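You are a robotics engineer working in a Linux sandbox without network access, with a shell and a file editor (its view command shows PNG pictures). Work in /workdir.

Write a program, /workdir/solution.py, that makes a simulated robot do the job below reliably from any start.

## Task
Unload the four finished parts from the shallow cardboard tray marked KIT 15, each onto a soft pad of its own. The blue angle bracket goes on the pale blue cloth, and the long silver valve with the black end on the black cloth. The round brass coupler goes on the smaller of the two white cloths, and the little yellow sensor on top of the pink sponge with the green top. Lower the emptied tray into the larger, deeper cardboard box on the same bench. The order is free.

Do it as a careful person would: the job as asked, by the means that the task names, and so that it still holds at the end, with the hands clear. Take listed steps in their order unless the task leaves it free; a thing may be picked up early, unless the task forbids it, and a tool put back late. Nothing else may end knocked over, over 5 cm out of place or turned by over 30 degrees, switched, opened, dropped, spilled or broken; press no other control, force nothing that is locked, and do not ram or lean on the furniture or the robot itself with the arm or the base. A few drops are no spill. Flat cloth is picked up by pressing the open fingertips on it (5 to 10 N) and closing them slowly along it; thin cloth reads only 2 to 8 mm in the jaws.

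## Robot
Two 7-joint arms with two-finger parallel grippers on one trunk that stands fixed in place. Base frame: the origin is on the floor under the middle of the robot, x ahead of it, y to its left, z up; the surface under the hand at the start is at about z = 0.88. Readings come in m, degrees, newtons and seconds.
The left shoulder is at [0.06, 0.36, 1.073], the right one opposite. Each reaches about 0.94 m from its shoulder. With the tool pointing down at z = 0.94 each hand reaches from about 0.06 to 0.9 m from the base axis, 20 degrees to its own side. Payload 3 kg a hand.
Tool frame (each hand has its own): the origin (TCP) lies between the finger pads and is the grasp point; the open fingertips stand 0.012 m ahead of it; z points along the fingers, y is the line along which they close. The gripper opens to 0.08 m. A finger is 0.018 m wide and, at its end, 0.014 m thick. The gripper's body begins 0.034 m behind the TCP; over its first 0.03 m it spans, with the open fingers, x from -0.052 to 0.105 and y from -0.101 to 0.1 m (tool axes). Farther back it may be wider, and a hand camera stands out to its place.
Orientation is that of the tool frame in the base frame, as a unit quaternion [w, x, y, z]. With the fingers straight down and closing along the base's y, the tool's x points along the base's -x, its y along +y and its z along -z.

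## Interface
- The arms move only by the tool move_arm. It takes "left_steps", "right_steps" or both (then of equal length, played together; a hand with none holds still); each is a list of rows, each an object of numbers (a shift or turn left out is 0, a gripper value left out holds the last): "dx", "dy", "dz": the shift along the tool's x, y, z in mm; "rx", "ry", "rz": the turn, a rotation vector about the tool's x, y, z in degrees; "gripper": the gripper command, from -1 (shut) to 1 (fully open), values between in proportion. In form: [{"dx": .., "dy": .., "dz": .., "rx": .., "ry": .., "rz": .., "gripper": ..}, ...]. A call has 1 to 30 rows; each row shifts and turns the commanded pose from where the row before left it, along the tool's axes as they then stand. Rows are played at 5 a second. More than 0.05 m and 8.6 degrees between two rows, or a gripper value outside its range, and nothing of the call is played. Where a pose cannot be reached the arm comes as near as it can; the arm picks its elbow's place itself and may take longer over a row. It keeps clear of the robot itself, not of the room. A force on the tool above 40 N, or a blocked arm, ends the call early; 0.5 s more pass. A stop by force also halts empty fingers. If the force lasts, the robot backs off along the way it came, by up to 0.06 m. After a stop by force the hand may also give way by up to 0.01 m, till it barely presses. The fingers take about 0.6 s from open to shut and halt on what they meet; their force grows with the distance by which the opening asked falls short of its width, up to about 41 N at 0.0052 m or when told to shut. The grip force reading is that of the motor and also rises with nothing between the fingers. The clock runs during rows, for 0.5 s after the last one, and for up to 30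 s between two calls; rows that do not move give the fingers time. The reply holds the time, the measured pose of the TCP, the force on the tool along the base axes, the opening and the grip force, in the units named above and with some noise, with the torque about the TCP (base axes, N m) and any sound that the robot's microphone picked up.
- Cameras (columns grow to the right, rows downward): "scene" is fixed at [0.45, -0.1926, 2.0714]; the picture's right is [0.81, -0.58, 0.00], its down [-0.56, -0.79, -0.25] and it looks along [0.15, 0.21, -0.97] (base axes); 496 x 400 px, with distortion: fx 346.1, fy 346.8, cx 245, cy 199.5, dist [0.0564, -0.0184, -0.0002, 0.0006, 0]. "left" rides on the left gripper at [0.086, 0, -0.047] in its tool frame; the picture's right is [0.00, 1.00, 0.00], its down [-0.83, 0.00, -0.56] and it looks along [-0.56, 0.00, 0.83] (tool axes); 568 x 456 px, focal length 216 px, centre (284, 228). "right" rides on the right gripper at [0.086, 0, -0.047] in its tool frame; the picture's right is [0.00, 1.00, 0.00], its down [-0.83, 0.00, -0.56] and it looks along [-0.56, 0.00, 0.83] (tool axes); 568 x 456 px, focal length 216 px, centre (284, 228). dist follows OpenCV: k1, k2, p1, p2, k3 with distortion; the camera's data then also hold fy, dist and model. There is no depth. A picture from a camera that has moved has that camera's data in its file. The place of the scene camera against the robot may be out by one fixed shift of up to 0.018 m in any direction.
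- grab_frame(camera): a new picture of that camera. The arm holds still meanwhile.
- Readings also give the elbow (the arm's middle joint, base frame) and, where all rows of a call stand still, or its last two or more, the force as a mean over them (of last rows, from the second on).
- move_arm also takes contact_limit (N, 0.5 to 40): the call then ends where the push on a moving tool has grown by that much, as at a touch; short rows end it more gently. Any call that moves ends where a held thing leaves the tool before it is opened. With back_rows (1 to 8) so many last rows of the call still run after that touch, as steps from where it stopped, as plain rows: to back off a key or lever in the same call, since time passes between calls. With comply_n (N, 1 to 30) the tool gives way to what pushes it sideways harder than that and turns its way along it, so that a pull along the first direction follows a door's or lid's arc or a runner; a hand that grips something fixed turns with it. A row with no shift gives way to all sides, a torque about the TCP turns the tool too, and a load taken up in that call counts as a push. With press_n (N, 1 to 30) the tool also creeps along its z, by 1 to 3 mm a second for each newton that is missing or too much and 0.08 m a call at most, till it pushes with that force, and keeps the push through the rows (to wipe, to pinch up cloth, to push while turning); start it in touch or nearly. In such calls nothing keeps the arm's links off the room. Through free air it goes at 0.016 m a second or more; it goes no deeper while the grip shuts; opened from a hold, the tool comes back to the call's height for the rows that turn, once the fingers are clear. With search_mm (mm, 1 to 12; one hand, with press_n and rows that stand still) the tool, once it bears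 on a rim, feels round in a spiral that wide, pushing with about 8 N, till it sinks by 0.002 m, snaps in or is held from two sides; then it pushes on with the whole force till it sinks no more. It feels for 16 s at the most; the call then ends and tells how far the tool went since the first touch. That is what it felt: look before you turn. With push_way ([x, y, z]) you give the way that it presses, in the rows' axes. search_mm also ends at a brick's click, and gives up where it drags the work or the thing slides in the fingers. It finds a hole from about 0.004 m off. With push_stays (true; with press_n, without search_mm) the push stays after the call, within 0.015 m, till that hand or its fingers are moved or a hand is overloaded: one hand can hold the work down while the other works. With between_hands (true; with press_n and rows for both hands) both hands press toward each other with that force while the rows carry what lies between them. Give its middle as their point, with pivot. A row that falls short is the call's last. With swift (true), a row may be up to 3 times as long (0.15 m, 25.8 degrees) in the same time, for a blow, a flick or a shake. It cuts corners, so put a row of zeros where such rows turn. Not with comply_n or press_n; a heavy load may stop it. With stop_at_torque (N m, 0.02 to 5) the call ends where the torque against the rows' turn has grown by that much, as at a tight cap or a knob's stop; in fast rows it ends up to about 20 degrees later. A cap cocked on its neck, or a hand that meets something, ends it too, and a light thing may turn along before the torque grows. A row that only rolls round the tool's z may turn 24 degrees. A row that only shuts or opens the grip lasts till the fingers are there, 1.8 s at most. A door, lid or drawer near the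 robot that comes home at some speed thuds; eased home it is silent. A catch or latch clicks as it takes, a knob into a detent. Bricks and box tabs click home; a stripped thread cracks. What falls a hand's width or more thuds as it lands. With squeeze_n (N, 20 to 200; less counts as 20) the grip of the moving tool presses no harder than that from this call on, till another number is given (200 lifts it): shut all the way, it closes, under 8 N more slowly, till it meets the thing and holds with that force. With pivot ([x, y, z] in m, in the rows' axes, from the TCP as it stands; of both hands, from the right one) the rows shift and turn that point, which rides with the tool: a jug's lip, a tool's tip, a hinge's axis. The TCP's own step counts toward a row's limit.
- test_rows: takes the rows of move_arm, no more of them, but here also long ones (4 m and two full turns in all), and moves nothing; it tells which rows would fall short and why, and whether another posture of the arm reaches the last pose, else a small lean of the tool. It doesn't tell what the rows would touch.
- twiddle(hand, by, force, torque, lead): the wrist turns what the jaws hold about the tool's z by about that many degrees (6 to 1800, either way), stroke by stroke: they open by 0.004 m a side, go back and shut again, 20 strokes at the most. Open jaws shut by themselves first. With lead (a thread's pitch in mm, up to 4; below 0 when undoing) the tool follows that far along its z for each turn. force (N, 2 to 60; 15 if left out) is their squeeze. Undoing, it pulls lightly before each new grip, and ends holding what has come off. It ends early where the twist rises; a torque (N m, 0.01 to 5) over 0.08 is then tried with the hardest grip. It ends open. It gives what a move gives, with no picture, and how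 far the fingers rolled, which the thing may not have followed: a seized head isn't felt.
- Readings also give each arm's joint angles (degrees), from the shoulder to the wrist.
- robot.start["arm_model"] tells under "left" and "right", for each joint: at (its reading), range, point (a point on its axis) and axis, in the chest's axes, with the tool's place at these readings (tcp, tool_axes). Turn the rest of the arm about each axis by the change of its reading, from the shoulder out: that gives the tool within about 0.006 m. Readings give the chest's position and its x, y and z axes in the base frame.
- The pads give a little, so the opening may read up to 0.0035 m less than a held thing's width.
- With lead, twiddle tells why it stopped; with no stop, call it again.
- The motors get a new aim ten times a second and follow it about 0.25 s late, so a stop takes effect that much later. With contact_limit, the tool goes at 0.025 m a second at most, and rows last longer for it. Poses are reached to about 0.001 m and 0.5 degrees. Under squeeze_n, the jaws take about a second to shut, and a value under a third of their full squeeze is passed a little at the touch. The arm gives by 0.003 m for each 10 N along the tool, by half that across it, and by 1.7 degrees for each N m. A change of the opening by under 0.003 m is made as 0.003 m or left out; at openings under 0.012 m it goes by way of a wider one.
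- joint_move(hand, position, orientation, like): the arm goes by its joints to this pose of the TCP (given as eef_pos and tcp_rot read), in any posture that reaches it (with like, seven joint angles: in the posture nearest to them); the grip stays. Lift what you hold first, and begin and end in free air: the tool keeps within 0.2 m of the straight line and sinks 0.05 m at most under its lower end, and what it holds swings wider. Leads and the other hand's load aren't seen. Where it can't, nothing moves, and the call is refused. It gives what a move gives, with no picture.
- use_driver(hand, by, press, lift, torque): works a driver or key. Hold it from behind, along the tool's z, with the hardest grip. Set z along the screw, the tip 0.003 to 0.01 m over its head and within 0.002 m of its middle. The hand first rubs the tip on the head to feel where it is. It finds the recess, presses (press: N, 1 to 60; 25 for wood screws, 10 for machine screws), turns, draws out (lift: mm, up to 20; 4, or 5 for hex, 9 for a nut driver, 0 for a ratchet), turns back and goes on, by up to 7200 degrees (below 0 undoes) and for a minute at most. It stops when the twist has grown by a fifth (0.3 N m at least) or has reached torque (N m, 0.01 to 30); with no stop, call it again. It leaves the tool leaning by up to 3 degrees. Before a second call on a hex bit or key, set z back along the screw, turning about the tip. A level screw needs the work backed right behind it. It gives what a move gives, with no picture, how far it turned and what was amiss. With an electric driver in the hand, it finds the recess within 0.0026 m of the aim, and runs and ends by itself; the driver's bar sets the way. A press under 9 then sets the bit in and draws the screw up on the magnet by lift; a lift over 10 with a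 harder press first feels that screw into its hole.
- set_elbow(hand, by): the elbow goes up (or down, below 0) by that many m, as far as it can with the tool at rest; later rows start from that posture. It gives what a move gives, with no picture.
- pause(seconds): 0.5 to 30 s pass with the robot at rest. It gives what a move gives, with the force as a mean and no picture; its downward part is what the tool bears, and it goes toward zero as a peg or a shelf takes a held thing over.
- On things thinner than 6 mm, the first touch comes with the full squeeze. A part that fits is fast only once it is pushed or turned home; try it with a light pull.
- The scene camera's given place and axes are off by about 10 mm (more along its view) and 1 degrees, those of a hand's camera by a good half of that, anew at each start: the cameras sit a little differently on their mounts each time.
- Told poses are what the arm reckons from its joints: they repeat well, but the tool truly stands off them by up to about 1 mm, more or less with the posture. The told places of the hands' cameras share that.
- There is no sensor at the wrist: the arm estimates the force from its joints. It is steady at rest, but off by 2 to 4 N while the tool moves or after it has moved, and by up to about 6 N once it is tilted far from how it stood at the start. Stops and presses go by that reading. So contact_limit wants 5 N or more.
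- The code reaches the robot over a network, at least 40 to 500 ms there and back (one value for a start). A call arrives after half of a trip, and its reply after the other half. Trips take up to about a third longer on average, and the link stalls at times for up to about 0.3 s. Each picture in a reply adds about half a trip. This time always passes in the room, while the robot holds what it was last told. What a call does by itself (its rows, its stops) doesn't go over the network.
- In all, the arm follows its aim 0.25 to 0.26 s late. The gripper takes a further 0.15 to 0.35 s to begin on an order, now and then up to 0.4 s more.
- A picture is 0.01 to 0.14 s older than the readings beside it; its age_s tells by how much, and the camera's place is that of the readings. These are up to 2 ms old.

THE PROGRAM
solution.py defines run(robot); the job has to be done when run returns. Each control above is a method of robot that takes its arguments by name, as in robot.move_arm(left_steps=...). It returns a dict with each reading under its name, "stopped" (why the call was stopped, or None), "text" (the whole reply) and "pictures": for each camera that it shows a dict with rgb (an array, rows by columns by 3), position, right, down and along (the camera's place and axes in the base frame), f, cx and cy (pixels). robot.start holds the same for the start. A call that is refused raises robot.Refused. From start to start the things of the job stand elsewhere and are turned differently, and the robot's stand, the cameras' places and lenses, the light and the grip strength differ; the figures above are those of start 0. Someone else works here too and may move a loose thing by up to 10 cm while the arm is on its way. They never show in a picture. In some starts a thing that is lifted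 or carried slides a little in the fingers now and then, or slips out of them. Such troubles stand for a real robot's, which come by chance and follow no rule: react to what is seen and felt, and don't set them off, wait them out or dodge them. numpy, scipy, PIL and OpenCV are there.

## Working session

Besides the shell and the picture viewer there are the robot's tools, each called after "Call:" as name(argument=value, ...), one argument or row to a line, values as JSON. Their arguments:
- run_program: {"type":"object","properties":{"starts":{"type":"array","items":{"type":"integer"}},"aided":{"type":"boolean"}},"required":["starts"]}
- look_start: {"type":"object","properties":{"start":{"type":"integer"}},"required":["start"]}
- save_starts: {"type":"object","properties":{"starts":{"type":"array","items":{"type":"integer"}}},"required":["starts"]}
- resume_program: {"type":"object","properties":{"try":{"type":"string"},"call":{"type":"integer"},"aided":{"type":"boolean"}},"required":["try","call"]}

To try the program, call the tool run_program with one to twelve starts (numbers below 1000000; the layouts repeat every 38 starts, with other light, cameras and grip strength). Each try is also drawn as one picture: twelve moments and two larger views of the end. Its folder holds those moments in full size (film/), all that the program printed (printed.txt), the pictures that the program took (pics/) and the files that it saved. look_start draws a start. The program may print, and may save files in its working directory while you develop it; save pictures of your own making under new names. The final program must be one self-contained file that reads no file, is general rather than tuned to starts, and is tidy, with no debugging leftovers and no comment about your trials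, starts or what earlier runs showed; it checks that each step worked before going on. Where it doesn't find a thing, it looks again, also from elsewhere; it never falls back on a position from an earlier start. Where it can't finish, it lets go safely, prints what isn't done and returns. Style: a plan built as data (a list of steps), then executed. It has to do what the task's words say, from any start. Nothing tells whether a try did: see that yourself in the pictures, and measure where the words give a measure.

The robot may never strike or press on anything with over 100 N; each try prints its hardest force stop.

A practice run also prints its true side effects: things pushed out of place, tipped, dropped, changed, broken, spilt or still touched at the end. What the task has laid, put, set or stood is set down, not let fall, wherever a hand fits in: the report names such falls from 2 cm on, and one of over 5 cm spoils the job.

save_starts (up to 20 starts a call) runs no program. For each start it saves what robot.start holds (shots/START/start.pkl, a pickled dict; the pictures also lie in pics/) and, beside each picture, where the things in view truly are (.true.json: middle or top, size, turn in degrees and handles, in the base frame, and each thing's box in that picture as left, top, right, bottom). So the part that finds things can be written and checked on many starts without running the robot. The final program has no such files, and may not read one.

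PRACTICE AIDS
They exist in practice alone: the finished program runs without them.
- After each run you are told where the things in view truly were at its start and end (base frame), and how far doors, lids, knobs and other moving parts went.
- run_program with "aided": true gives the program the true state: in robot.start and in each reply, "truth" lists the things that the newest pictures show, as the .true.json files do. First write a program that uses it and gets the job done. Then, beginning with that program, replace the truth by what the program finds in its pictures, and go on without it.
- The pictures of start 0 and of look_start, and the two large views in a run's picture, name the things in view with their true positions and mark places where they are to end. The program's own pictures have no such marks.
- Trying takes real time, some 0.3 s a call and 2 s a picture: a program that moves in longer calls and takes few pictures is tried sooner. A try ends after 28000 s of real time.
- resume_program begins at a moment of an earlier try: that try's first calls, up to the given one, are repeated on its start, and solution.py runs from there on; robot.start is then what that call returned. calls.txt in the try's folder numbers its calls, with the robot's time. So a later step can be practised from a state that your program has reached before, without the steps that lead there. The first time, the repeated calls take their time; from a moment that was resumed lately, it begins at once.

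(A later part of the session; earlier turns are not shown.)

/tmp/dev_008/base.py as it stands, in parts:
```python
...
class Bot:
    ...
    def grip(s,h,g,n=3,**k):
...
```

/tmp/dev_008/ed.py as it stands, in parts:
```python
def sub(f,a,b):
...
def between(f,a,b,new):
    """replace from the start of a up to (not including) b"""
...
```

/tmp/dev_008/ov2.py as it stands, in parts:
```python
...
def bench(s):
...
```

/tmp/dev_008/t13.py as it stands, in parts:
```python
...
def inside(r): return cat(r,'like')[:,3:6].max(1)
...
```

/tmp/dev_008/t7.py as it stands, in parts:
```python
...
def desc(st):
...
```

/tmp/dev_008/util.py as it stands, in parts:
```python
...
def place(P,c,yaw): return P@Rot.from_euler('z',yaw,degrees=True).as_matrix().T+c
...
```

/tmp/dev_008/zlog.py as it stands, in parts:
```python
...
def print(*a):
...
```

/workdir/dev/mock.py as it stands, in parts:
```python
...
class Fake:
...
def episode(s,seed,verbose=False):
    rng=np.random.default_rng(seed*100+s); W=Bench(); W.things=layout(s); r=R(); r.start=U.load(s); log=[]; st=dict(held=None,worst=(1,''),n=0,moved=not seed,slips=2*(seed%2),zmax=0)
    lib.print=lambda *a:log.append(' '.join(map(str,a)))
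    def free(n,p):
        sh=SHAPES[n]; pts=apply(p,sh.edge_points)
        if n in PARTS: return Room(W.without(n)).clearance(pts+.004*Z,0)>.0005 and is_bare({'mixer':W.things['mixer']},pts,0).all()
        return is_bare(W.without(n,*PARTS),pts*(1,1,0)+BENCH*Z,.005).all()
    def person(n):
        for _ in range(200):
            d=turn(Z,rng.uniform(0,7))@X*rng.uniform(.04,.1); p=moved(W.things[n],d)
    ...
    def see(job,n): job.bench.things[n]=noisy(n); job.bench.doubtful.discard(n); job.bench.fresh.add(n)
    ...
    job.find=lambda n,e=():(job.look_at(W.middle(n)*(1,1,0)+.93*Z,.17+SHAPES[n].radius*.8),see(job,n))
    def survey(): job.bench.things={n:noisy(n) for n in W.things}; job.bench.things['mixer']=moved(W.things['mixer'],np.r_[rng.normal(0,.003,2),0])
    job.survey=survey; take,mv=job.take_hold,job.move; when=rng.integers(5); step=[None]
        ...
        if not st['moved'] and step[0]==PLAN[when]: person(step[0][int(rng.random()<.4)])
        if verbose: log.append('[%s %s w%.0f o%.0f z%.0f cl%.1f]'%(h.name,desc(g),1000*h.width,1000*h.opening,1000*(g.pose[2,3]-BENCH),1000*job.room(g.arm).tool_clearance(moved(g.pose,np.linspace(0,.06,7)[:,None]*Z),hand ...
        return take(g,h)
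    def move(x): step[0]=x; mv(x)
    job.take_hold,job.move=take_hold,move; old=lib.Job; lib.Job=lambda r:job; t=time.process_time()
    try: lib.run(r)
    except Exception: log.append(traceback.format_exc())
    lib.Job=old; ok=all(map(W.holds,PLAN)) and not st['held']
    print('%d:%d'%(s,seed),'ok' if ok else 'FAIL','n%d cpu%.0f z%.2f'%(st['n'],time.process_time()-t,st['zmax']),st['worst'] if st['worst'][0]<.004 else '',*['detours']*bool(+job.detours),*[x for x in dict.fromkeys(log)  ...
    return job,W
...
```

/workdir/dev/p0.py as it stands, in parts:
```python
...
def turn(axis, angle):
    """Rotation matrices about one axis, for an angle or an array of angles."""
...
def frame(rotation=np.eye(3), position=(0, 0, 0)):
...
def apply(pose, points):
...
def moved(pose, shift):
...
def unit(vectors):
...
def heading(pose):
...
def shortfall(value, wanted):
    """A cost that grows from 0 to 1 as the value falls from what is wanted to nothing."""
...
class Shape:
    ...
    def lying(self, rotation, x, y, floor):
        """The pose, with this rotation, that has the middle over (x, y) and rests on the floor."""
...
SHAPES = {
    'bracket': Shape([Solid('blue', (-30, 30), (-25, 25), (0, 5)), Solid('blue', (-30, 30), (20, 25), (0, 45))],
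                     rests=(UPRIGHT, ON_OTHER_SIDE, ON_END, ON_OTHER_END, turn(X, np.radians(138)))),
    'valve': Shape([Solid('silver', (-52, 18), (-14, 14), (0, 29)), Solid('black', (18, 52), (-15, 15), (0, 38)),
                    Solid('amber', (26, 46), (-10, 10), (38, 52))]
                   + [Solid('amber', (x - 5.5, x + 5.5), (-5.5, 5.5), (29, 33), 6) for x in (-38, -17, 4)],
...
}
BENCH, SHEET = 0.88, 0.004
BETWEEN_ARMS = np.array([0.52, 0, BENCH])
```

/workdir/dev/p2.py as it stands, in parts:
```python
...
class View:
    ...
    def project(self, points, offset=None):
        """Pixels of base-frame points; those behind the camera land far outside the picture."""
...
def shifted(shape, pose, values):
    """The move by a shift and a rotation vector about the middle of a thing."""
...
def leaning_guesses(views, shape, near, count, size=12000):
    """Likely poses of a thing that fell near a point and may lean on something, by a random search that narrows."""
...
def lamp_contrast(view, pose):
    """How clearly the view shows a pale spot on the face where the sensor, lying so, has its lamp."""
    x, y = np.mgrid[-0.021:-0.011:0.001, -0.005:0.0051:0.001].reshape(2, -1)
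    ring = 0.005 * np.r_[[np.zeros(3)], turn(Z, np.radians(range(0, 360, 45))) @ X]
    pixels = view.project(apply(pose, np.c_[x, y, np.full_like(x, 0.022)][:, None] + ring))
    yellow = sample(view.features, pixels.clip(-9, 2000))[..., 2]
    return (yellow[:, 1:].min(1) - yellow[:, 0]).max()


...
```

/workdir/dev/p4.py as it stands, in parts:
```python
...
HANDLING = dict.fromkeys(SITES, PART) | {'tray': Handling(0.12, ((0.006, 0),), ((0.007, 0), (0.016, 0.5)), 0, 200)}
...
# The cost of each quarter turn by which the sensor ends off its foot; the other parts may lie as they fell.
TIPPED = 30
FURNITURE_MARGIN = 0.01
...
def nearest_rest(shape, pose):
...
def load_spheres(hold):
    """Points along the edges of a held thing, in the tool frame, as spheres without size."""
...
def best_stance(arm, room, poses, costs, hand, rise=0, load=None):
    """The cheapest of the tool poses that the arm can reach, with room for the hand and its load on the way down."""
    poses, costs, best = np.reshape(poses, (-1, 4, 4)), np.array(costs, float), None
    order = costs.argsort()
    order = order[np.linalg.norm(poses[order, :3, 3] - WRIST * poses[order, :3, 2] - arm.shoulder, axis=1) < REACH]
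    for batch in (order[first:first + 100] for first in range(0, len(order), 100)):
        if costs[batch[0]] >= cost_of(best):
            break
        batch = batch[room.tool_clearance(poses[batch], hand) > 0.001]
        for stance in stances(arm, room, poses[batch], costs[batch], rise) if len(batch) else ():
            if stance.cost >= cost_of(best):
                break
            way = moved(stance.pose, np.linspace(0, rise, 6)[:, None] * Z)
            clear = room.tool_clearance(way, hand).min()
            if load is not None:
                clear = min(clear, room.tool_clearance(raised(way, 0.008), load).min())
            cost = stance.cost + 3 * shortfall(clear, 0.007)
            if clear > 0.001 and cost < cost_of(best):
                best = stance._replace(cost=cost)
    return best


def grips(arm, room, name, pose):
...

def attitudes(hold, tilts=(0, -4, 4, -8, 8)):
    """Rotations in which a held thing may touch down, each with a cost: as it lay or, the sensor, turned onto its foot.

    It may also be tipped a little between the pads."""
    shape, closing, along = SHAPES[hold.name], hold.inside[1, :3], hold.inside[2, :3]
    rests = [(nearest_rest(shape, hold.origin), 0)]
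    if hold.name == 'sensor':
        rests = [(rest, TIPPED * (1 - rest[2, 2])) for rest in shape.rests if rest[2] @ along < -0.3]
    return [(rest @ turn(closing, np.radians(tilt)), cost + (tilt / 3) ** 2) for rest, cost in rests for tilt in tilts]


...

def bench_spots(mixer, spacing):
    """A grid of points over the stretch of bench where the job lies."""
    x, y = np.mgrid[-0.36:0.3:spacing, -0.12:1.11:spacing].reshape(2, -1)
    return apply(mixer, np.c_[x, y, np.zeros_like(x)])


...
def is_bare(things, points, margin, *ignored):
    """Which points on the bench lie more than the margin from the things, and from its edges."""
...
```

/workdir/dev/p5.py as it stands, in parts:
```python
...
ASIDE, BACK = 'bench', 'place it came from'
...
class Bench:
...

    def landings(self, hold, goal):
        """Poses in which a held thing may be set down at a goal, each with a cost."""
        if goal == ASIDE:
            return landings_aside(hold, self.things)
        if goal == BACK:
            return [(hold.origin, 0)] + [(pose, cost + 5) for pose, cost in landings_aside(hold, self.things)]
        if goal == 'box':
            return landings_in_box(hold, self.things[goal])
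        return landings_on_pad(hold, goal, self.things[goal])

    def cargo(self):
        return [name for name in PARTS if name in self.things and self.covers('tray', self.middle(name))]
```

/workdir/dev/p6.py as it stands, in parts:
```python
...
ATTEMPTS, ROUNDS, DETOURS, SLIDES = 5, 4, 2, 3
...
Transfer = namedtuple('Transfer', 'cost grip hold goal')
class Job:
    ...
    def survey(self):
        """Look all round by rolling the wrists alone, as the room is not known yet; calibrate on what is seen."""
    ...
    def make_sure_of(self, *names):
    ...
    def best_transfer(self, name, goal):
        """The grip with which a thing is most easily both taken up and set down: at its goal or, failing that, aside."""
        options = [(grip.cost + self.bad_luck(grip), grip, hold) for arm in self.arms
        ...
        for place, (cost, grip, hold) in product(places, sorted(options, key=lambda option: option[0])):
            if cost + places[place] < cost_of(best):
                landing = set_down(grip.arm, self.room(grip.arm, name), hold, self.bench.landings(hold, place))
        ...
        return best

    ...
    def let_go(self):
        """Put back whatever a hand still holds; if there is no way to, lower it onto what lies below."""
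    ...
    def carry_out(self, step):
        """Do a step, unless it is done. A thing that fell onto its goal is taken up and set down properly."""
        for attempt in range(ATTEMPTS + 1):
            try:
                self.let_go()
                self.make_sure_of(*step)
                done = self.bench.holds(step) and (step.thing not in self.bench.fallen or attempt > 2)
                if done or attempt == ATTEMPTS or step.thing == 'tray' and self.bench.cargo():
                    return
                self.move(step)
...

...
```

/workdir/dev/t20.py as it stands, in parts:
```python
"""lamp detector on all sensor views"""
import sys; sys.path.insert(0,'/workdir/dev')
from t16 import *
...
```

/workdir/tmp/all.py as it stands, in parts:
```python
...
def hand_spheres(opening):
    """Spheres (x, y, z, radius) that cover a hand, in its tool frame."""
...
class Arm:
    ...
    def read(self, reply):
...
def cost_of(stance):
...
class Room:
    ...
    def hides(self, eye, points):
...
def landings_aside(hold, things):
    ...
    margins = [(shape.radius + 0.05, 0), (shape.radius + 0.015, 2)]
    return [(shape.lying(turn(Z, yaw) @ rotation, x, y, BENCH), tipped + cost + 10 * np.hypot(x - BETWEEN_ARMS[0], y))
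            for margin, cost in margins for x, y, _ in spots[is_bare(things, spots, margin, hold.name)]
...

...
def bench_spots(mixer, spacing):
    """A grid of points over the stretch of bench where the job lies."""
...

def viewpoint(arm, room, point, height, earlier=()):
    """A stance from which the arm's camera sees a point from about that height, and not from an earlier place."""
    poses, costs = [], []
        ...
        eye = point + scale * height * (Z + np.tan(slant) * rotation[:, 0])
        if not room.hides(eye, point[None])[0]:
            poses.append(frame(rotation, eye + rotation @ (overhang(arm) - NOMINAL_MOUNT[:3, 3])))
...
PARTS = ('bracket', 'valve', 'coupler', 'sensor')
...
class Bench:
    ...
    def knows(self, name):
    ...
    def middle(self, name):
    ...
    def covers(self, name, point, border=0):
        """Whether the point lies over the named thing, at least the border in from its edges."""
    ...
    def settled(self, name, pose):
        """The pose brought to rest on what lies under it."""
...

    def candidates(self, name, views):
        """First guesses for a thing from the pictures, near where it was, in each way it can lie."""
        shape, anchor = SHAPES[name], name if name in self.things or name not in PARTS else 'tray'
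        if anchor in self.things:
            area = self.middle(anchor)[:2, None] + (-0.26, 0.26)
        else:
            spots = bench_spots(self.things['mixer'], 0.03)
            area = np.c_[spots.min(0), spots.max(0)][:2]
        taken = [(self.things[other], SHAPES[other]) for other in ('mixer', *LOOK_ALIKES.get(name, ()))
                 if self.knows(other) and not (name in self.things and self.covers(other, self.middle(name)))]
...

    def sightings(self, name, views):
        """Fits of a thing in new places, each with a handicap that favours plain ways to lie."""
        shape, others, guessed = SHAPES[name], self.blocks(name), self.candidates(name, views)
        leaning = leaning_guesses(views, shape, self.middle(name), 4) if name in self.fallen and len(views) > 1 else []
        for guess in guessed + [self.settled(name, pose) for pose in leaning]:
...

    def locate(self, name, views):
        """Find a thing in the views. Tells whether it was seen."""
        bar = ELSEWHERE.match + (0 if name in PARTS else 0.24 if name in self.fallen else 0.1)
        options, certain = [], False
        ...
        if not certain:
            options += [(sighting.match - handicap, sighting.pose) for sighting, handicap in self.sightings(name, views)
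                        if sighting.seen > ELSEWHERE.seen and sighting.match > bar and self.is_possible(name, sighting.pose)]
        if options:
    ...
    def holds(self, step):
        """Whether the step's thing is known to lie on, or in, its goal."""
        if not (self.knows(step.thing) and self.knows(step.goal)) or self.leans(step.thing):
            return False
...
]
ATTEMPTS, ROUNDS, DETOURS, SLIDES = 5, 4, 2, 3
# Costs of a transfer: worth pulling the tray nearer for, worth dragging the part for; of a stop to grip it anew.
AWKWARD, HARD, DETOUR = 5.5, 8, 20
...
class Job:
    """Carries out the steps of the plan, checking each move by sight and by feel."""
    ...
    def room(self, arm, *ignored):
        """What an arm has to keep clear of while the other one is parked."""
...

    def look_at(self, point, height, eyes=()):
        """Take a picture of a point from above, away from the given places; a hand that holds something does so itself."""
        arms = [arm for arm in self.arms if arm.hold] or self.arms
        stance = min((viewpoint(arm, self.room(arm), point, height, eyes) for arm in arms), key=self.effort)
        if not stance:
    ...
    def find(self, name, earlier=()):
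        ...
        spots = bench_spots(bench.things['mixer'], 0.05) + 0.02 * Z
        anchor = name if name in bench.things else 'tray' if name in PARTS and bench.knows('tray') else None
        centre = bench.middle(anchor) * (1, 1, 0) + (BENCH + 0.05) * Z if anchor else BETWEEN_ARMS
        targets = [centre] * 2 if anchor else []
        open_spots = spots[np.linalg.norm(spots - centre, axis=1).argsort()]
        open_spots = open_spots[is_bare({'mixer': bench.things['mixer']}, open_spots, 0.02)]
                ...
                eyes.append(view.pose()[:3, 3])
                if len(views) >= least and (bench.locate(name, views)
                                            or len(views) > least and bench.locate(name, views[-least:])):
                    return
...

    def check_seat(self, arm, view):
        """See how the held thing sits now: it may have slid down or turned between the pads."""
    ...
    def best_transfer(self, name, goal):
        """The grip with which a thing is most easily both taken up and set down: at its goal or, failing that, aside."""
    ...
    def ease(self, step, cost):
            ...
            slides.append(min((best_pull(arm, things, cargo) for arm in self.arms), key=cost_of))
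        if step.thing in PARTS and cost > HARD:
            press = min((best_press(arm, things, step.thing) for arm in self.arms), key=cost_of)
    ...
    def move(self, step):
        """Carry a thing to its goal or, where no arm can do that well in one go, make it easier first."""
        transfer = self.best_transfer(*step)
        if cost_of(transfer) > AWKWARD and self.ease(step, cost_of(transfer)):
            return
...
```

```bash
cd /workdir; cat dev/ed.py; cat > /tmp/e1.py <<'EOF'
import sys; sys.path.insert(0,'/workdir/dev')
from ed import *
def rep(f,a,b):
    s=open(f).read(); assert s.count(a)==1,(f,a,s.count(a)); open(f,'w').write(s.replace(a,b))
P2,P4,P5,P6=['/workdir/dev/p%d.py'%k for k in (2,4,5,6)]
rep(P4,'''def viewpoint(arm, room, point, height, earlier=()):
    """A stance from which the arm's camera sees a point from about that height, and not from an earlier place."""''',
'''def viewpoint(arm, room, point, height, earlier, facing):
    """A stance from which the camera sees a point that faces that way, from about that height and from a new place."""''')
rep(P4,"        if not room.hides(eye, point[None])[0]:","        if unit(eye - point) @ facing > 0.5 and not room.hides(eye, point[None])[0]:")
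rep(P4,'''BENCH), tipped + cost + 10 * np.hypot(x - BETWEEN_ARMS[0], y))''','''BENCH), tipped / 8 + cost + 10 * np.hypot(x - BETWEEN_ARMS[0], y))''')
rep(P5,'''    def candidates(self, name, views):
        """First guesses for a thing from the pictures, near where it was, in each way it can lie."""
        shape, anchor = SHAPES[name], name if name in self.things or name not in PARTS else 'tray'
        if anchor in self.things:
            area = self.middle(anchor)[:2, None] + (-0.26, 0.26)
        else:
            spots = bench_spots(self.things['mixer'], 0.03)
            area = np.c_[spots.min(0), spots.max(0)][:2]
''','''    def is_tipped(self, name):
        return name == 'sensor' and self.things[name][2, 2] < 0.9

    def whereabouts(self, name):
        """Where a thing was last seen or, a part not seen yet, where the tray is. None if that is not known."""
        anchor = 'tray' if name in PARTS and name not in self.things else name
        return self.middle(anchor) if anchor in self.things else None

    def candidates(self, name, views, near):
        """First guesses for a thing from the pictures, near a point or else anywhere, in each way it can lie."""
        shape, spots = SHAPES[name], bench_spots(self.things['mixer'], 0.03)
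        area = np.c_[spots.min(0), spots.max(0)][:2] if near is None else near[:2, None] + (-0.26, 0.26)
''')
rep(P5,'''    def sightings(self, name, views):''','''    def sightings(self, name, views, near):''')
rep(P5,'''self.candidates(name, views)
        leaning = leaning_guesses(views, shape, self.middle(name), 4)''','''self.candidates(name, views, near)
        leaning = leaning_guesses(views, shape, near, 4)''')
rep(P5,'''    def locate(self, name, views):
        """Find a thing in the views. Tells whether it was seen."""
''','''    def locate(self, name, views, near=None):
        """Find a thing in the views, around its whereabouts or a given point. Tells whether it was seen."""
        near = self.whereabouts(name) if near is None else near
''')
rep(P5,"in self.sightings(name, views)\n","in self.sightings(name, views, near)\n")
rep(P5,'''        if not (self.knows(step.thing) and self.knows(step.goal)) or self.leans(step.thing):''',
'''        if not all(map(self.knows, step)) or self.leans(step.thing) or self.is_tipped(step.thing):''')
rep(P6,"ATTEMPTS, ROUNDS, DETOURS, SLIDES = 5, 4, 2, 3","ATTEMPTS, ROUNDS, DETOURS, SLIDES = 5, 4, 4, 4")
rep(P6,'''    def look_at(self, point, height, eyes=()):''','''    def look_at(self, point, height, eyes=(), facing=Z):''')
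rep(P6,"point, height, eyes) for arm in arms)","point, height, eyes, facing) for arm in arms)")
rep(P6,'''        anchor = name if name in bench.things else 'tray' if name in PARTS and bench.knows('tray') else None
        centre = bench.middle(anchor) * (1, 1, 0) + (BENCH + 0.05) * Z if anchor else BETWEEN_ARMS
        targets = [centre] * 2 if anchor else []
''','''        last = bench.whereabouts(name)
        centre, targets = (BETWEEN_ARMS, []) if last is None else (last, [last * (1, 1, 0) + (BENCH + 0.05) * Z] * 2)
''')
rep(P6,'''                if len(views) >= least and (bench.locate(name, views)
                                            or len(views) > least and bench.locate(name, views[-least:])):''',
'''                if len(views) >= least and (bench.locate(name, views, target)
                                            or len(views) > least and bench.locate(name, views[-least:], target)):''')
rep(P6,'''    def check_seat(self''','''    def find_top(self):
        """See how the sensor lies, which its outline leaves open, by looking for the lamp on each of its long faces."""
        pose, unseen = self.bench.things['sensor'], []
        rolls = [shifted(SHAPES['sensor'], pose, np.r_[0, 0, 0, k * np.pi / 2 * pose[:3, 0]]) @ pose for k in range(4)]
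        for roll in rolls[:1] + sorted(rolls[1:], key=lambda roll: -roll[2, 2]):
            view = self.look_at(apply(roll, LAMP)[0], 0.11, facing=roll[:3, 2])
            if view and lamp_contrast(view, roll) > 0.2:
                break
            unseen += [] if view else [roll]
        else:
            roll = (unseen or rolls)[0]
        leans = self.bench.leans('sensor')
        self.bench.things['sensor'] = roll if leans else self.bench.settled('sensor', roll)

    def check_seat(self''')
rep(P6,'''        if step.thing in PARTS and cost > HARD:''','''        if step.thing in PARTS and cost > HARD and not self.bench.covers('sponge', self.bench.middle(step.thing)):''')
rep(P6,'''        transfer = self.best_transfer(*step)
        if cost_of(transfer) > AWKWARD''','''        if self.bench.is_tipped(step.thing) or step.thing == 'sensor' and 'sensor' in self.bench.fallen:
            self.find_top()
        transfer = self.best_transfer(*step)
        if cost_of(transfer) > AWKWARD''')
rep(P2,'''    x, y = np.mgrid[-0.021:-0.011:0.001, -0.005:0.0051:0.001].reshape(2, -1)
    ring = 0.005 * np.r_[[np.zeros(3)], turn(Z, np.radians(range(0, 360, 45))) @ X]
    pixels = view.project(apply(pose, np.c_[x, y, np.full_like(x, 0.022)][:, None] + ring))''','''    spots = LAMP + np.mgrid[-5:6, -5:6, :1].reshape(3, -1).T / 1000
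    ring = 0.005 * np.r_[[np.zeros(3)], turn(Z, np.radians(range(0, 360, 45))) @ X]
    pixels = view.project(apply(pose, spots[:, None] + ring))''')
rep('/workdir/dev/p0.py',"BENCH, SHEET = 0.88, 0.004\n","BENCH, SHEET = 0.88, 0.004\nLAMP = np.array([(-0.016, 0, 0.022)])\n")
EOF
python /tmp/e1.py; cat dev/lib.py; cat dev/t7.py | head -30; cat dev/t20.py; cat dev/state.py
```

```text
def sub(f,a,b):
    f='/workdir/dev/'+f; s=open(f).read(); assert s.count(a)==1,(f,a[:60],s.count(a)); open(f,'w').write(s.replace(a,b))
def between(f,a,b,new):
    """replace from the start of a up to (not including) b"""
    f='/workdir/dev/'+f; s=open(f).read(); assert s.count(a)==1,(f,a[:60],s.count(a)); i=s.index(a); j=s.index(b,i+1) if b else len(s); open(f,'w').write(s[:i]+new+s[j:])
import glob
exec(compile(''.join(open(f).read() for f in sorted(glob.glob('/workdir/dev/p[0-9].py'))),'/workdir/tmp/all.py','exec'))
open('/workdir/tmp/all.py','w').write(''.join(open(f).read() for f in sorted(glob.glob('/workdir/dev/p[0-9].py'))))
np.set_printoptions(suppress=True,linewidth=200,precision=3)
import sys; sys.path.insert(0,'/workdir/dev')
from t3 import *
class R:
    class Refused(Exception): pass
def layout(s):
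    T=U.true_things(U.truth(s))
    if s==7: T['sponge']=frame(turn(Z,.7),(0.339,0.242,.88))
    if 'mixer' not in T:
        p=T['small white cloth'][:3,3]; T['mixer']=frame(turn(Z,np.pi),(p[0]-.283,p[1]+.182,.88))
    for n,y,a in(('blue cloth',.44,-.03),('black cloth',.71,-.09),('large white cloth',.98,.04),('small white cloth',.182,.05)):
        T.setdefault(n,T['mixer']@frame(turn(Z,a),(-.283 if 'small' in n else -.24,y,0)))
    for n,(x,y) in dict(bracket=(-.059,.037),coupler=(.051,.034),sensor=(-.054,-.038),valve=(.056,-.041)).items():
        T.setdefault(n,T['tray']@frame(position=(x,y,.004)))
    return T
def desc(st):
    p=st.pose; return '%s c%.1f lean%3.0f yaw%4.0f q3=%3.0f'%(st.arm.side[0],st.cost,np.degrees(np.arccos(min(1,-p[2,2]))),np.degrees(np.arctan2(-p[0,1],p[1,1])),np.degrees(st.above[2]))
def simulate(s,T=None):
    r=R(); r.start=U.load(s); job=Job(r); job.bench.things=T or layout(s); vias=[]
    def swing(arm):
        def f(q): arm.joints=q; arm.pose=arm.tool_at(q); vias.append(q)
        return f
    for a in job.arms: a.swing=swing(a)
    print('start',s,'tray',job.bench.things['tray'][:2,3],'mixer',job.bench.things['mixer'][:2,3])
    for step in PLAN:
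      for k in range(3):
        t=time.process_time()
        try:
            cost,grip,hold=job.best_transfer(*step)
            if cost>AWKWARD and k==0:
                cargo=job.bench.cargo(); c,g,h,end=min((best_pull(a,job.bench.things,cargo) for a in job.arms),key=lambda p:p[0])
"""lamp detector on all sensor views"""
import sys; sys.path.insert(0,'/workdir/dev')
from t16 import *
import glob,os
rows=[]; sh=SHAPES['sensor']
for f in sorted(glob.glob('/workdir/runs/01[018]*/log.pkl')):
    run=os.path.basename(os.path.dirname(f)); L=U.runlog('/workdir/runs/'+run); k=0
    for c,(n,kw,r) in enumerate(L[:-1]):
        t=[t for t in r.get('truth',[]) if t['name']=='proximity sensor']
        if n!='grab_frame' or c<8 or not t or t[0]['tilt']>5 or k>14: continue
        s=L[c+1][2]['snap']; p=s['things'].get('sensor')
        if p is None or 'sensor' in s['doubtful'] or p[2,2]<.9 or np.linalg.norm(apply(p,sh.middle[None])[0]-t[0]['centre'])>.005: continue
        h=kw['camera']; cam=Camera(); cam.offset,cam.grey=s['cams'][h=='right']; pic=r['pictures'][h]; eye=np.array(pic['position'])
        if np.linalg.norm(eye-p[:3,3])>.3: continue
        last=[x for _,_,x in L[:c] if 'left_eef_pos' in x][-1]; v=View(pic,cam,last[h+'_opening']); b=Bench(); b.things=s['things']
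        if judge([v],sh,p,b.blocks('sensor')).seen<.8: continue
        k+=1
        for q in range(4):
            pq=p@frame(position=sh.middle)@frame(turn(X,q*np.pi/2))@frame(position=-sh.middle); d=eye-apply(pq,np.array([[-.016,0,.022]]))[0]; cos=unit(d)@pq[:3,2]
            if cos>.3: rows.append((q==0,np.linalg.norm(d),cos,lamp_contrast(v,pq),run,c))
for name,sel in(('lamp',1),('plain',0)):
  for lo,hi in((0,.16),(.16,.22),(.22,.3)):
    for c0,c1 in((.3,.55),(.55,.8),(.8,1)):
        R_=[r for r in rows if r[0]==sel and lo<r[1]<=hi and c0<r[2]<=c1]
        if R_: print(name,lo,hi,c0,len(R_),np.percentile([r[3] for r in R_],[0,10,50,90,100]).round(2),(min if sel else max)(R_,key=lambda r:r[3])[4:])
"""job_at(run, call): the Job as it was just before that call"""
import sys; sys.path.insert(0,'/workdir/dev')
from t7 import *
def job_at(run,call):
    L=U.runlog('/workdir/runs/'+run); r=R(); r.start=L[0][2]; job=Job(r); s=L[call][2]['snap'] if call<len(L) else L[0][2]['end']
    last=[x for _,_,x in L[:call] if 'left_eef_pos' in x][-1]
    job.bench.things=dict(s['things']); job.bench.doubtful=set(s['doubtful'])
    for a,h,(o,g) in zip(job.arms,s['holds'],s['cams']):
        a.read(last); a.hold=h and Hold(*h); a.camera.offset,a.camera.grey=o,g
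    job.L=L; return job
```

```bash
cd /workdir; cat > /tmp/e2.py <<'EOF'
import sys; sys.path.insert(0,'/workdir/dev')
from ed import *
sub('p6.py','''        if self.bench.is_tipped(step.thing) or step.thing == 'sensor' and 'sensor' in self.bench.fallen:
            self.find_top()
''','')
sub('p6.py','''        for attempt in range(ATTEMPTS + 1):
            try:
                self.let_go()
                self.make_sure_of(*step)
''','''        upset = False
        for attempt in range(ATTEMPTS + 1):
            try:
                self.let_go()
                self.make_sure_of(*step)
                upset |= step.thing in self.bench.fallen or self.bench.is_tipped(step.thing)
                if upset and step.thing == 'sensor':
                    self.find_top()
''')
sub('mock.py',"    def survey():","    job.find_top=lambda:see(job,'sensor')\n    if seed>=100:\n        sh=SHAPES['sensor']; mid=W.middle('sensor')\n        for _ in range(200):\n            p=W.settled('sensor',frame(turn(Z,rng.uniform(0,7))@sh.rests[1+seed%4],mid+(W.middle('sponge')-mid)*rng.uniform(0,1)*rng.integers(2)+rng.normal(0,.03,3)))\n            if free('sensor',p): W.things['sensor']=p; break\n    def survey():")
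sub('mock.py',"moved=not seed,slips=2*(seed%2)","moved=not seed or seed>=100,slips=2*(seed%2)*(seed<100)")
sub('mock.py',"*['detours']*bool(+job.detours)","*['detours%d'%sum(job.detours.values())]*bool(+job.detours)")
EOF
python /tmp/e2.py; export OMP_NUM_THREADS=1; (timeout 560 python dev/mock.py 0:100 1:101 2:102 3:103 4:100 5:101 6:102 7:103 > /tmp/m1.txt 2>&1 &) ; timeout 560 python dev/mock.py 8:100 9:101 10:102 11:103 12:100 13:101 14:102 15:103 > /tmp/m2.txt 2>&1; sleep 5; cat /tmp/m1.txt /tmp/m2.txt
```

```text
0:100 | ok | n65 cpu54 z1.11 |  | <pull>
1:101 | ok | n93 cpu182 z1.11 |  | detours1 | <drag sensor>
8:100 | ok | n62 cpu28 z1.11 | 
9:101 | ok | n61 cpu24 z1.11 | 
```

```bash
cd /workdir; export OMP_NUM_THREADS=1; cat > dev/t21.py <<'EOF'
import sys; sys.path.insert(0,'/workdir/dev')
import mock,lib,time
from mock import *
bt=lib.Job.best_transfer
def timed(job,name,goal):
    t=time.process_time(); r=bt(job,name,goal)
    if name=='sensor':
        p=job.bench.things[name]
        print(' bt %.0fs at'%(time.process_time()-t),job.bench.middle(name),'up',p[2,:3].round(1),r and ('%.1f'%r.cost,r.goal,desc(r.grip),r.hold.width),flush=True)
    return r
lib.Job.best_transfer=timed
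for a in sys.argv[1:]: episode(*map(int,a.split(':')))
EOF
(timeout 400 python dev/t21.py 2:102 > /tmp/m1.txt 2>&1 &) ; timeout 400 python dev/t21.py 10:102 > /tmp/m2.txt 2>&1; cat /tmp/m1.txt; echo; cat /tmp/m2.txt
```

```text
 bt 0s at [ 0.809 -0.108  0.895] up [ 0.  0. -1.] None
 bt 0s at [ 0.736 -0.057  0.895] up [ 0.  0. -1.] None
 bt 16s at [ 0.744 -0.084  0.895] up [ 0.  0. -1.] ('31.2', 'bench', 'r c0.6 lean  0 yaw 117 q3=  0', 0.026)
 bt 17s at [ 0.739 -0.108  0.895] up [ 0.  0. -1.] ('31.2', 'bench', 'r c0.6 lean  0 yaw 117 q3=  0', 0.026)
 bt 0s at [ 0.799 -0.126  0.895] up [ 0.  0. -1.] None
 bt 19s at [ 0.739 -0.11   0.895] up [ 0.  0. -1.] ('31.0', 'bench', 'r c0.5 lean  0 yaw 105 q3=  0', 0.026)
 bt 22s at [ 0.653 -0.082  0.895] up [ 0.  0. -1.] ('31.1', 'bench', 'r c0.5 lean  0 yaw 105 q3=  0', 0.026)
 bt 20s at [ 0.751 -0.041  0.895] up [ 0.  0. -1.] ('31.1', 'bench', 'r c0.6 lean  0 yaw 105 q3=  0', 0.026)
 bt 14s at [ 0.769 -0.084  0.895] up [ 0.  0. -1.] ('31.1', 'bench', 'r c0.5 lean  0 yaw 105 q3=  0', 0.026)
 bt 20s at [ 0.729 -0.092  0.895] up [ 0.  0. -1.] ('31.0', 'bench', 'r c0.5 lean  0 yaw 105 q3=  0', 0.026)
 bt 20s at [ 0.719 -0.11   0.895] up [ 0.  0. -1.] ('31.1', 'bench', 'r c0.6 lean  0 yaw 105 q3=  0', 0.026)
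 bt 8s at [ 0.757 -0.117  0.895] up [ 0.  0. -1.] ('31.0', 'bench', 'r c0.5 lean  0 yaw 105 q3=  0', 0.026)
 bt 6s at [ 0.729 -0.127  0.895] up [ 0.  0. -1.] ('31.0', 'bench', 'r c0.5 lean  0 yaw 105 q3=  0', 0.026)
 bt 12s at [0.611 0.012 0.891] up [ 0.  0. -1.] ('30.9', 'bench', 'r c0.5 lean  0 yaw 152 q3=  0', 0.026)
 bt 43s at [0.541 0.012 0.891] up [ 0.  0. -1.] ('31.0', 'bench', 'r c0.5 lean  0 yaw 152 q3=  0', 0.026)
 bt 43s at [0.545 0.036 0.891] up [ 0.  0. -1.] ('30.9', 'bench', 'r c0.5 lean  0 yaw 152 q3=  0', 0.026)
 bt 33s at [ 0.576 -0.049  0.891] up [ 0.  0. -1.] ('31.0', 'bench', 'r c0.5 lean  0 yaw 152 q3=  0', 0.026)
 bt 25s at [0.599 0.081 0.891] up [ 0.  0. -1.] ('30.9', 'bench', 'r c0.5 lean  0 yaw 152 q3=  0', 0.026)
 bt 10s at [ 0.621 -0.005  0.891] up [ 0.  0. -1.] ('31.5', 'bench', 'r c0.9 lean  6 yaw 152 q3=  0', 0.026)
 bt 4s at [0.626 0.025 0.891] up [ 0.  0. -1.] ('33.6', 'bench', 'r c2.8 lean 12 yaw 152 q3=  0', 0.026)
 bt 19s at [0.61  0.013 0.891] up [ 0.  0. -1.] ('30.9', 'bench', 'r c0.5 lean  0 yaw 144 q3=  0', 0.026)

 bt 3s at [ 0.796 -0.135  0.895] up [ 0.  0. -1.] ('29.6', 'bench', 'r c0.6 lean  0 yaw  70 q3=  0', 0.026)
 bt 8s at [ 0.653 -0.088  0.895] up [ 0.  0. -1.] ('30.6', 'bench', 'r c0.6 lean  0 yaw  70 q3=  0', 0.026)
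 bt 12s at [ 0.761 -0.074  0.895] up [ 0.  0. -1.] ('29.6', 'bench', 'r c0.6 lean  0 yaw  70 q3=  0', 0.026)
 bt 13s at [ 0.784 -0.066  0.895] up [ 0.  0. -1.] ('29.7', 'bench', 'r c0.7 lean  0 yaw  70 q3=  0', 0.026)
 bt 2s at [ 0.811 -0.122  0.895] up [ 0.  0. -1.] ('31.9', 'bench', 'r c2.3 lean 20 yaw  70 q3=  0', 0.026)
 bt 4s at [ 0.776 -0.135  0.895] up [ 0.  0. -1.] ('29.6', 'bench', 'r c0.6 lean  0 yaw  70 q3=  0', 0.026)
 bt 36s at [0.605 0.1   0.891] up [ 0.  0. -1.] ('29.3', 'bench', 'r c0.5 lean  0 yaw  94 q3=  0', 0.026)
 bt 41s at [0.539 0.123 0.891] up [ 0.  0. -1.] ('29.3', 'bench', 'r c0.5 lean  0 yaw  94 q3=  0', 0.026)
 bt 40s at [0.535 0.1   0.891] up [ 0.  0. -1.] ('29.3', 'bench', 'r c0.5 lean  0 yaw  94 q3=  0', 0.026)
 bt 36s at [0.57  0.039 0.891] up [ 0.  0. -1.] ('29.3', 'bench', 'r c0.5 lean  0 yaw  94 q3=  0', 0.026)
 bt 31s at [0.601 0.119 0.891] up [ 0.  0. -1.] ('29.3', 'bench', 'r c0.5 lean  0 yaw  94 q3=  0', 0.026)
 bt 29s at [0.62  0.112 0.891] up [ 0.  0. -1.] ('29.3', 'bench', 'r c0.5 lean  0 yaw  94 q3=  0', 0.026)
 bt 25s at [0.615 0.082 0.891] up [ 0.  0. -1.] ('29.3', 'bench', 'r c0.5 lean  0 yaw  94 q3=  0', 0.026)
 bt 29s at [0.603 0.1   0.891] up [ 0.  0. -1.] ('29.3', 'bench', 'r c0.5 lean  0 yaw  92 q3=  0', 0.026)
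 bt 34s at [0.537 0.123 0.891] up [ 0.  0. -1.] ('29.3', 'bench', 'r c0.5 lean  0 yaw  92 q3=  0', 0.026)
 bt 35s at [0.533 0.1   0.891] up [ 0.  0. -1.] ('29.3', 'bench', 'r c0.5 lean  0 yaw  92 q3=  0', 0.026)
```

```bash
cd /workdir; cat > /tmp/e3.py <<'EOF'
import sys; sys.path.insert(0,'/workdir/dev')
from ed import *
between('p4.py','def attitudes(','def bench_spots(','''def attitudes(hold, tilts, yaws):
    """Rotations in which a held thing may touch down, and their costs: as it lay or, the sensor, turned onto its foot.

    It may also be tipped a little between the pads."""
    shape, closing, along = SHAPES[hold.name], hold.inside[1, :3], hold.inside[2, :3]
    rests = [(nearest_rest(shape, hold.origin), 0)]
    if hold.name == 'sensor':
        rests += [(rest, 0) for rest in shape.rests if rest is not rests[0][0] and rest[2] @ along < -0.3]
        rests = [(rest, TIPPED * (1 - rest[2, 2])) for rest, _ in rests]
    rows = [(spin @ rest @ turn(closing, np.radians(tilt)), cost + (tilt / 3) ** 2)
            for (rest, cost), tilt, spin in product(rests, tilts, turn(Z, yaws))]
    return map(np.array, zip(*rows))


def landings_on_pad(hold, pad_name, pad):
    """Poses for a held part on its pad, and costs that favour the pad's middle."""
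    shape, high = SHAPES[hold.name], SHAPES[pad_name].high
    rotations, costs = attitudes(hold, (0, -4, 4, -8, 8), heading(pad) + np.radians(range(0, 360, 15)))
    ways = turn(Z, np.radians([90, 140, 180, 220, 270])) @ X
    offsets = np.r_[[np.zeros(3)], 0.2 * ways, 0.4 * ways, 0.6 * ways][:, None]
    poses = moved(shape.lying(rotations, *pad[:2, 3], BENCH + high[2]), offsets * high[:2].min())
    borders = (high - np.abs(apply(np.linalg.inv(pad) @ poses, shape.corners)))[..., :2].min((-1, -2))
    costs = costs + (np.linalg.norm(offsets, axis=-1) / 0.3) ** 2 + 1.5 * shortfall(borders, 0.015)
    return poses[borders > 0], costs[borders > 0]


def landings_in_box(hold, box):
    """Poses for the tray in the box, and costs. The far edge goes down first, so that the hand stays above the rim."""
    gripped = np.linalg.inv(hold.inside)[:3, 3]
    side = np.eye(3)[np.abs(gripped[:2]).argmax()] * np.sign(gripped)
    poses, costs = [], []
    for yaw, tilt, back, aside in product((0, np.pi), np.radians([3, 4, 5, 6, 8]), (0.008, 0.012, 0.016), (0, -0.01, 0.01)):
        level = box[:3, :3] @ turn(Z, yaw)
        x, y, _ = box[:3, 3] + level @ (aside * np.cross(Z, side) - back * side)
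        poses.append(SHAPES['tray'].lying(level @ turn(np.cross(side, Z), tilt), x, y, BENCH + SHEET))
        costs.append((2 * gripped @ side * tilt / 0.025) ** 2 + (aside / 0.02) ** 2 + ((back - 0.012) / 0.01) ** 2)
    return np.array(poses), np.array(costs)


def landings_aside(hold, things):
    """Poses for a held thing on bare bench, and costs that favour roomy places which both arms reach well."""
    shape, spots = SHAPES[hold.name], bench_spots(things['mixer'], 0.04)
    rotations, costs = attitudes(hold, [0], np.radians(range(0, 360, 30)))
    free, roomy = (is_bare(things, spots, shape.radius + margin, hold.name) for margin in (0.015, 0.05))
    costs = 0.7 * costs + (10 * np.linalg.norm(spots - BETWEEN_ARMS, axis=1) + 2 * ~roomy)[free, None]
    return moved(shape.lying(rotations, 0, 0, 0), spots[free, None]).reshape(-1, 4, 4), costs.ravel()


def set_down(arm, room, hold, landings, limit=np.inf):
    """The best stance for any of the landings that cost less than the limit."""
    poses, costs = landings
    return best_stance(arm, room, poses[costs < limit] @ np.linalg.inv(hold.inside), costs[costs < limit],
                       hand_spheres(hold.opening), HANDLING[hold.name].rise, load_spheres(hold))


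''')
sub('p4.py',"TIPPED = 30","TIPPED = 100")
between('p5.py','    def landings(','    def cargo(','''    def landings(self, hold, goal):
        """Poses in which a held thing may be set down at a goal, and their costs."""
        if goal == 'box':
            return landings_in_box(hold, self.things[goal])
        if goal in SHAPES:
            return landings_on_pad(hold, goal, self.things[goal])
        poses, costs = landings_aside(hold, self.things)
        return (np.r_[[hold.origin], poses], np.r_[0, costs + 5]) if goal == BACK else (poses, costs)

''')
between('p6.py',"            if cost + places[place] < cost_of(best):","        return best\n\n    def bad_luck",'''            cost += places[place]
            if cost < cost_of(best):
                room, landings = self.room(grip.arm, name), self.bench.landings(hold, place)
                landing = set_down(grip.arm, room, hold, landings, cost_of(best) - cost)
                best = min(best, Transfer(cost + cost_of(landing), grip, hold, place), key=cost_of)
''')
EOF
python /tmp/e3.py;export OMP_NUM_THREADS=1; (timeout 300 python dev/t21.py 2:102 > /tmp/m1.txt 2>&1 &) ; timeout 300 python dev/t21.py 10:102 > /tmp/m2.txt 2>&1; sleep 20; cat /tmp/m1.txt; echo; cat /tmp/m2.txt
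```

```text
 bt 0s at [ 0.809 -0.108  0.895] up [ 0.  0. -1.] None
 bt 0s at [ 0.736 -0.057  0.895] up [ 0.  0. -1.] None
 bt 3s at [ 0.744 -0.084  0.895] up [ 0.  0. -1.] ('103.1', 'sponge', 'r c1.7 lean 20 yaw -63 q3=  0', 0.026)
 bt 3s at [ 0.739 -0.108  0.895] up [ 0.  0. -1.] ('103.1', 'sponge', 'r c1.6 lean 20 yaw -63 q3=  0', 0.026)
 bt 0s at [ 0.799 -0.126  0.895] up [ 0.  0. -1.] None
 bt 3s at [ 0.739 -0.11   0.895] up [ 0.  0. -1.] ('103.1', 'sponge', 'r c1.8 lean 20 yaw -75 q3=  0', 0.026)
 bt 4s at [ 0.653 -0.082  0.895] up [ 0.  0. -1.] ('102.7', 'sponge', 'r c2.0 lean 20 yaw -75 q3=-30', 0.026)
 bt 4s at [ 0.751 -0.041  0.895] up [ 0.  0. -1.] ('120.0', 'sponge', 'r c7.4 lean 40 yaw-165 q3= 30', 0.054)
 bt 3s at [ 0.769 -0.084  0.895] up [ 0.  0. -1.] ('103.0', 'sponge', 'r c1.7 lean 20 yaw -75 q3=  0', 0.026)
 bt 4s at [ 0.729 -0.092  0.895] up [ 0.  0. -1.] ('103.1', 'sponge', 'r c1.8 lean 20 yaw -75 q3=  0', 0.026)
 bt 4s at [ 0.719 -0.11   0.895] up [ 0.  0. -1.] ('103.5', 'sponge', 'r c2.2 lean 20 yaw -75 q3=  0', 0.026)
 bt 2s at [ 0.757 -0.117  0.895] up [ 0.  0. -1.] ('103.0', 'sponge', 'r c1.7 lean 20 yaw -75 q3=  0', 0.026)
 bt 1s at [ 0.729 -0.127  0.895] up [ 0.  0. -1.] ('103.1', 'sponge', 'r c1.8 lean 20 yaw -75 q3=  0', 0.026)
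 bt 0s at [ 0.9   -0.258  0.939] up [1. 0. 0.] ('94.5', 'bench', 'r c1.4 lean 20 yaw  22 q3=  0', 0.026)
 bt 2s at [0.61  0.013 0.907] up [1. 0. 0.] ('13.6', 'sponge', 'r c3.0 lean 32 yaw  26 q3=  0', 0.026)
 bt 2s at [0.557 0.058 0.907] up [1. 0. 0.] ('3.6', 'sponge', 'r c1.7 lean 30 yaw-154 q3=  0', 0.026)
 bt 2s at [0.54  0.013 0.907] up [1. 0. 0.] ('5.4', 'sponge', 'r c1.9 lean 40 yaw  26 q3=  0', 0.026)
 bt 2s at [ 0.575 -0.048  0.907] up [1. 0. 0.] ('7.3', 'sponge', 'r c4.0 lean 40 yaw  26 q3=  0', 0.026)
 bt 2s at [0.598 0.082 0.907] up [1. 0. 0.] ('4.9', 'sponge', 'r c1.2 lean 20 yaw-154 q3=  0', 0.026)
 bt 2s at [ 0.62  -0.004  0.907] up [1. 0. 0.] ('15.6', 'sponge', 'r c4.9 lean 32 yaw  26 q3=  0', 0.026)
 bt 2s at [0.626 0.026 0.907] up [1. 0. 0.] ('94.6', 'bench', 'r c1.7 lean  6 yaw  26 q3=  0', 0.026)
 bt 2s at [0.556 0.059 0.907] up [1. 0. 0.] ('3.6', 'sponge', 'r c1.7 lean 30 yaw-149 q3=  0', 0.026)
2:102 | ok | n89 cpu59 z1.11 |  | detours1 | <drag sensor>

 bt 1s at [ 0.796 -0.135  0.895] up [ 0.  0. -1.] ('104.0', 'sponge', 'r c1.6 lean 20 yaw  70 q3=  0', 0.026)
 bt 2s at [ 0.653 -0.088  0.895] up [ 0.  0. -1.] ('102.2', 'sponge', 'r c1.5 lean 20 yaw  70 q3=  0', 0.026)
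 bt 3s at [ 0.761 -0.074  0.895] up [ 0.  0. -1.] ('162.1', 'bench', 'r c0.6 lean  0 yaw  70 q3=  0', 0.026)
 bt 4s at [ 0.784 -0.066  0.895] up [ 0.  0. -1.] ('109.7', 'sponge', 'r c5.7 lean 40 yaw 160 q3=  0', 0.054)
 bt 1s at [ 0.811 -0.122  0.895] up [ 0.  0. -1.] ('104.8', 'sponge', 'r c2.3 lean 20 yaw  70 q3=  0', 0.026)
 bt 1s at [ 0.776 -0.135  0.895] up [ 0.  0. -1.] ('104.0', 'sponge', 'r c1.6 lean 20 yaw  70 q3=  0', 0.026)
 bt 2s at [ 0.653 -0.087  0.895] up [ 0.  0. -1.] ('102.8', 'sponge', 'r c2.1 lean 20 yaw  67 q3=  0', 0.026)
 bt 5s at [ 0.618 -0.026  0.895] up [ 0.  0. -1.] ('163.1', 'bench', 'r c0.6 lean  0 yaw  67 q3=  0', 0.026)
 bt 6s at [ 0.64  -0.018  0.895] up [ 0.  0. -1.] ('109.5', 'sponge', 'r c5.7 lean 40 yaw 157 q3=  0', 0.054)
 bt 1s at [ 0.668 -0.074  0.895] up [ 0.  0. -1.] ('102.5', 'sponge', 'r c1.9 lean 20 yaw  67 q3=  0', 0.026)
 bt 2s at [ 0.633 -0.087  0.895] up [ 0.  0. -1.] ('102.8', 'sponge', 'r c2.1 lean 20 yaw  67 q3=  0', 0.026)
 bt 1s at [ 0.9   -0.259  0.939] up [1. 0. 0.] ('94.3', 'bench', 'r c1.8 lean 25 yaw 148 q3=-30', 0.026)
 bt 2s at [ 0.604 -0.221  0.907] up [1. 0. 0.] ('93.2', 'bench', 'r c0.8 lean  6 yaw  82 q3=  0', 0.026)
 bt 2s at [ 0.566 -0.235  0.907] up [1. 0. 0.] ('93.2', 'bench', 'r c0.8 lean  6 yaw  82 q3=  0', 0.026)
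 bt 2s at [ 0.594 -0.239  0.907] up [1. 0. 0.] ('93.2', 'bench', 'r c0.9 lean 12 yaw  82 q3=  0', 0.026)
 bt 2s at [ 0.614 -0.239  0.907] up [1. 0. 0.] ('93.2', 'bench', 'r c0.8 lean 12 yaw  82 q3=  0', 0.026)
 bt 2s at [ 0.674 -0.221  0.907] up [1. 0. 0.] ('93.2', 'bench', 'r c0.8 lean  6 yaw  82 q3=  0', 0.026)
 bt 2s at [ 0.585 -0.214  0.907] up [1. 0. 0.] ('4.4', 'sponge', 'r c3.1 lean 20 yaw  82 q3=  0', 0.026)
 bt 2s at [ 0.614 -0.204  0.907] up [1. 0. 0.] ('3.3', 'sponge', 'r c2.0 lean 20 yaw  82 q3=  0', 0.026)
 bt 2s at [ 0.613 -0.205  0.907] up [1. 0. 0.] ('3.4', 'sponge', 'r c2.1 lean 20 yaw  88 q3=  0', 0.026)
10:102 | ok | n96 cpu54 z1.11 |  | detours1 | the valve lies differently now | <line marginal> | <pull> | <drag sensor>
```

```bash
cd /workdir; export OMP_NUM_THREADS=1; (timeout 570 python dev/mock.py 3:103 4:100 5:101 6:102 7:103 0:0 1:1 2:2 3:3 4:1 5:2 6:3 7:0 8:1 > /tmp/m1.txt 2>&1 &) ; timeout 570 python dev/mock.py 11:103 12:100 13:101 14:102 15:103 16:1 17:2 18:3 19:0 20:1 21:2 22:3 23:1 24:2 > /tmp/m2.txt 2>&1; sleep 5; cat /tmp/m1.txt /tmp/m2.txt | cut -c1-250
```

```text
3:103 | FAIL | n239 cpu124 z1.12 |  | detours4 | the bracket lies differently now | NOT done: sensor to the sponge
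4:100 | ok | n64 cpu44 z1.11 |  | <drag sensor>
5:101 | ok | n61 cpu13 z1.11 | 
6:102 | ok | n86 cpu54 z1.11 |  | detours1 | <drag sensor>
7:103 | ok | n69 cpu29 z1.11 |  | <drag sensor>
0:0 | ok | n58 cpu11 z1.11 | 
1:1 | ok | n75 cpu16 z1.11 |  | the bracket slipped out of the fingers | <valve moved [0.04 0.07]> | the valve lies differently now | the valve slipped out of the fingers
2:2 | ok | n61 cpu10 z1.11 |  | <bracket moved [0.03 0.02]> | the bracket lies differently now
11:103 | ok | n74 cpu23 z1.11 |  | detours1 | <pull>
12:100 | ok | n79 cpu27 z1.12 |  | <drag sensor>
13:101 | ok | n63 cpu14 z1.11 | 
14:102 | FAIL | n246 cpu122 z1.11 | (np.float64(-0.001), 'swing') | detours4 | <drag sensor> | NOT done: sensor to the sponge
15:103 | ok | n62 cpu11 z1.11 | 
16:1 | ok | n68 cpu17 z1.11 |  | <black cloth moved [-0.04  0.01]> | the coupler slipped out of the fingers
17:2 | ok | n60 cpu14 z1.11 |  | <sponge moved [-0.   -0.09]>
18:3 | ok | n84 cpu22 z1.11 | (np.float64(0.002), 'swing') | <bracket moved [-0.   -0.05]> | the bracket lies differently now | the valve slipped out of the fingers | <drag valve> | the coupler slipped out of the fingers
19:0 | ok | n67 cpu13 z1.11 | 
20:1 | ok | n65 cpu15 z1.11 |  | <valve moved [0.04 0.06]> | the valve lies differently now | the valve slipped out of the fingers
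21:2 | ok | n70 cpu17 z1.11 |  | <valve moved [0.03 0.08]> | the valve lies differently now | <drag valve>
22:3 | ok | n86 cpu21 z1.11 |  | <bracket moved [-0.02  0.07]> | the bracket lies differently now | <drag bracket> | <pull> | the coupler slipped out of the fingers
23:1 | ok | n81 cpu16 z1.11 | (np.float64(0.003), 'swing') | <bracket moved [-0.01 -0.05]> | the bracket lies differently now | the bracket slipped out of the fingers | the valve slipped out of the fingers
24:2 | ok | n66 cpu13 z1.11 |  | <box moved [ 0.04 -0.07]>
```

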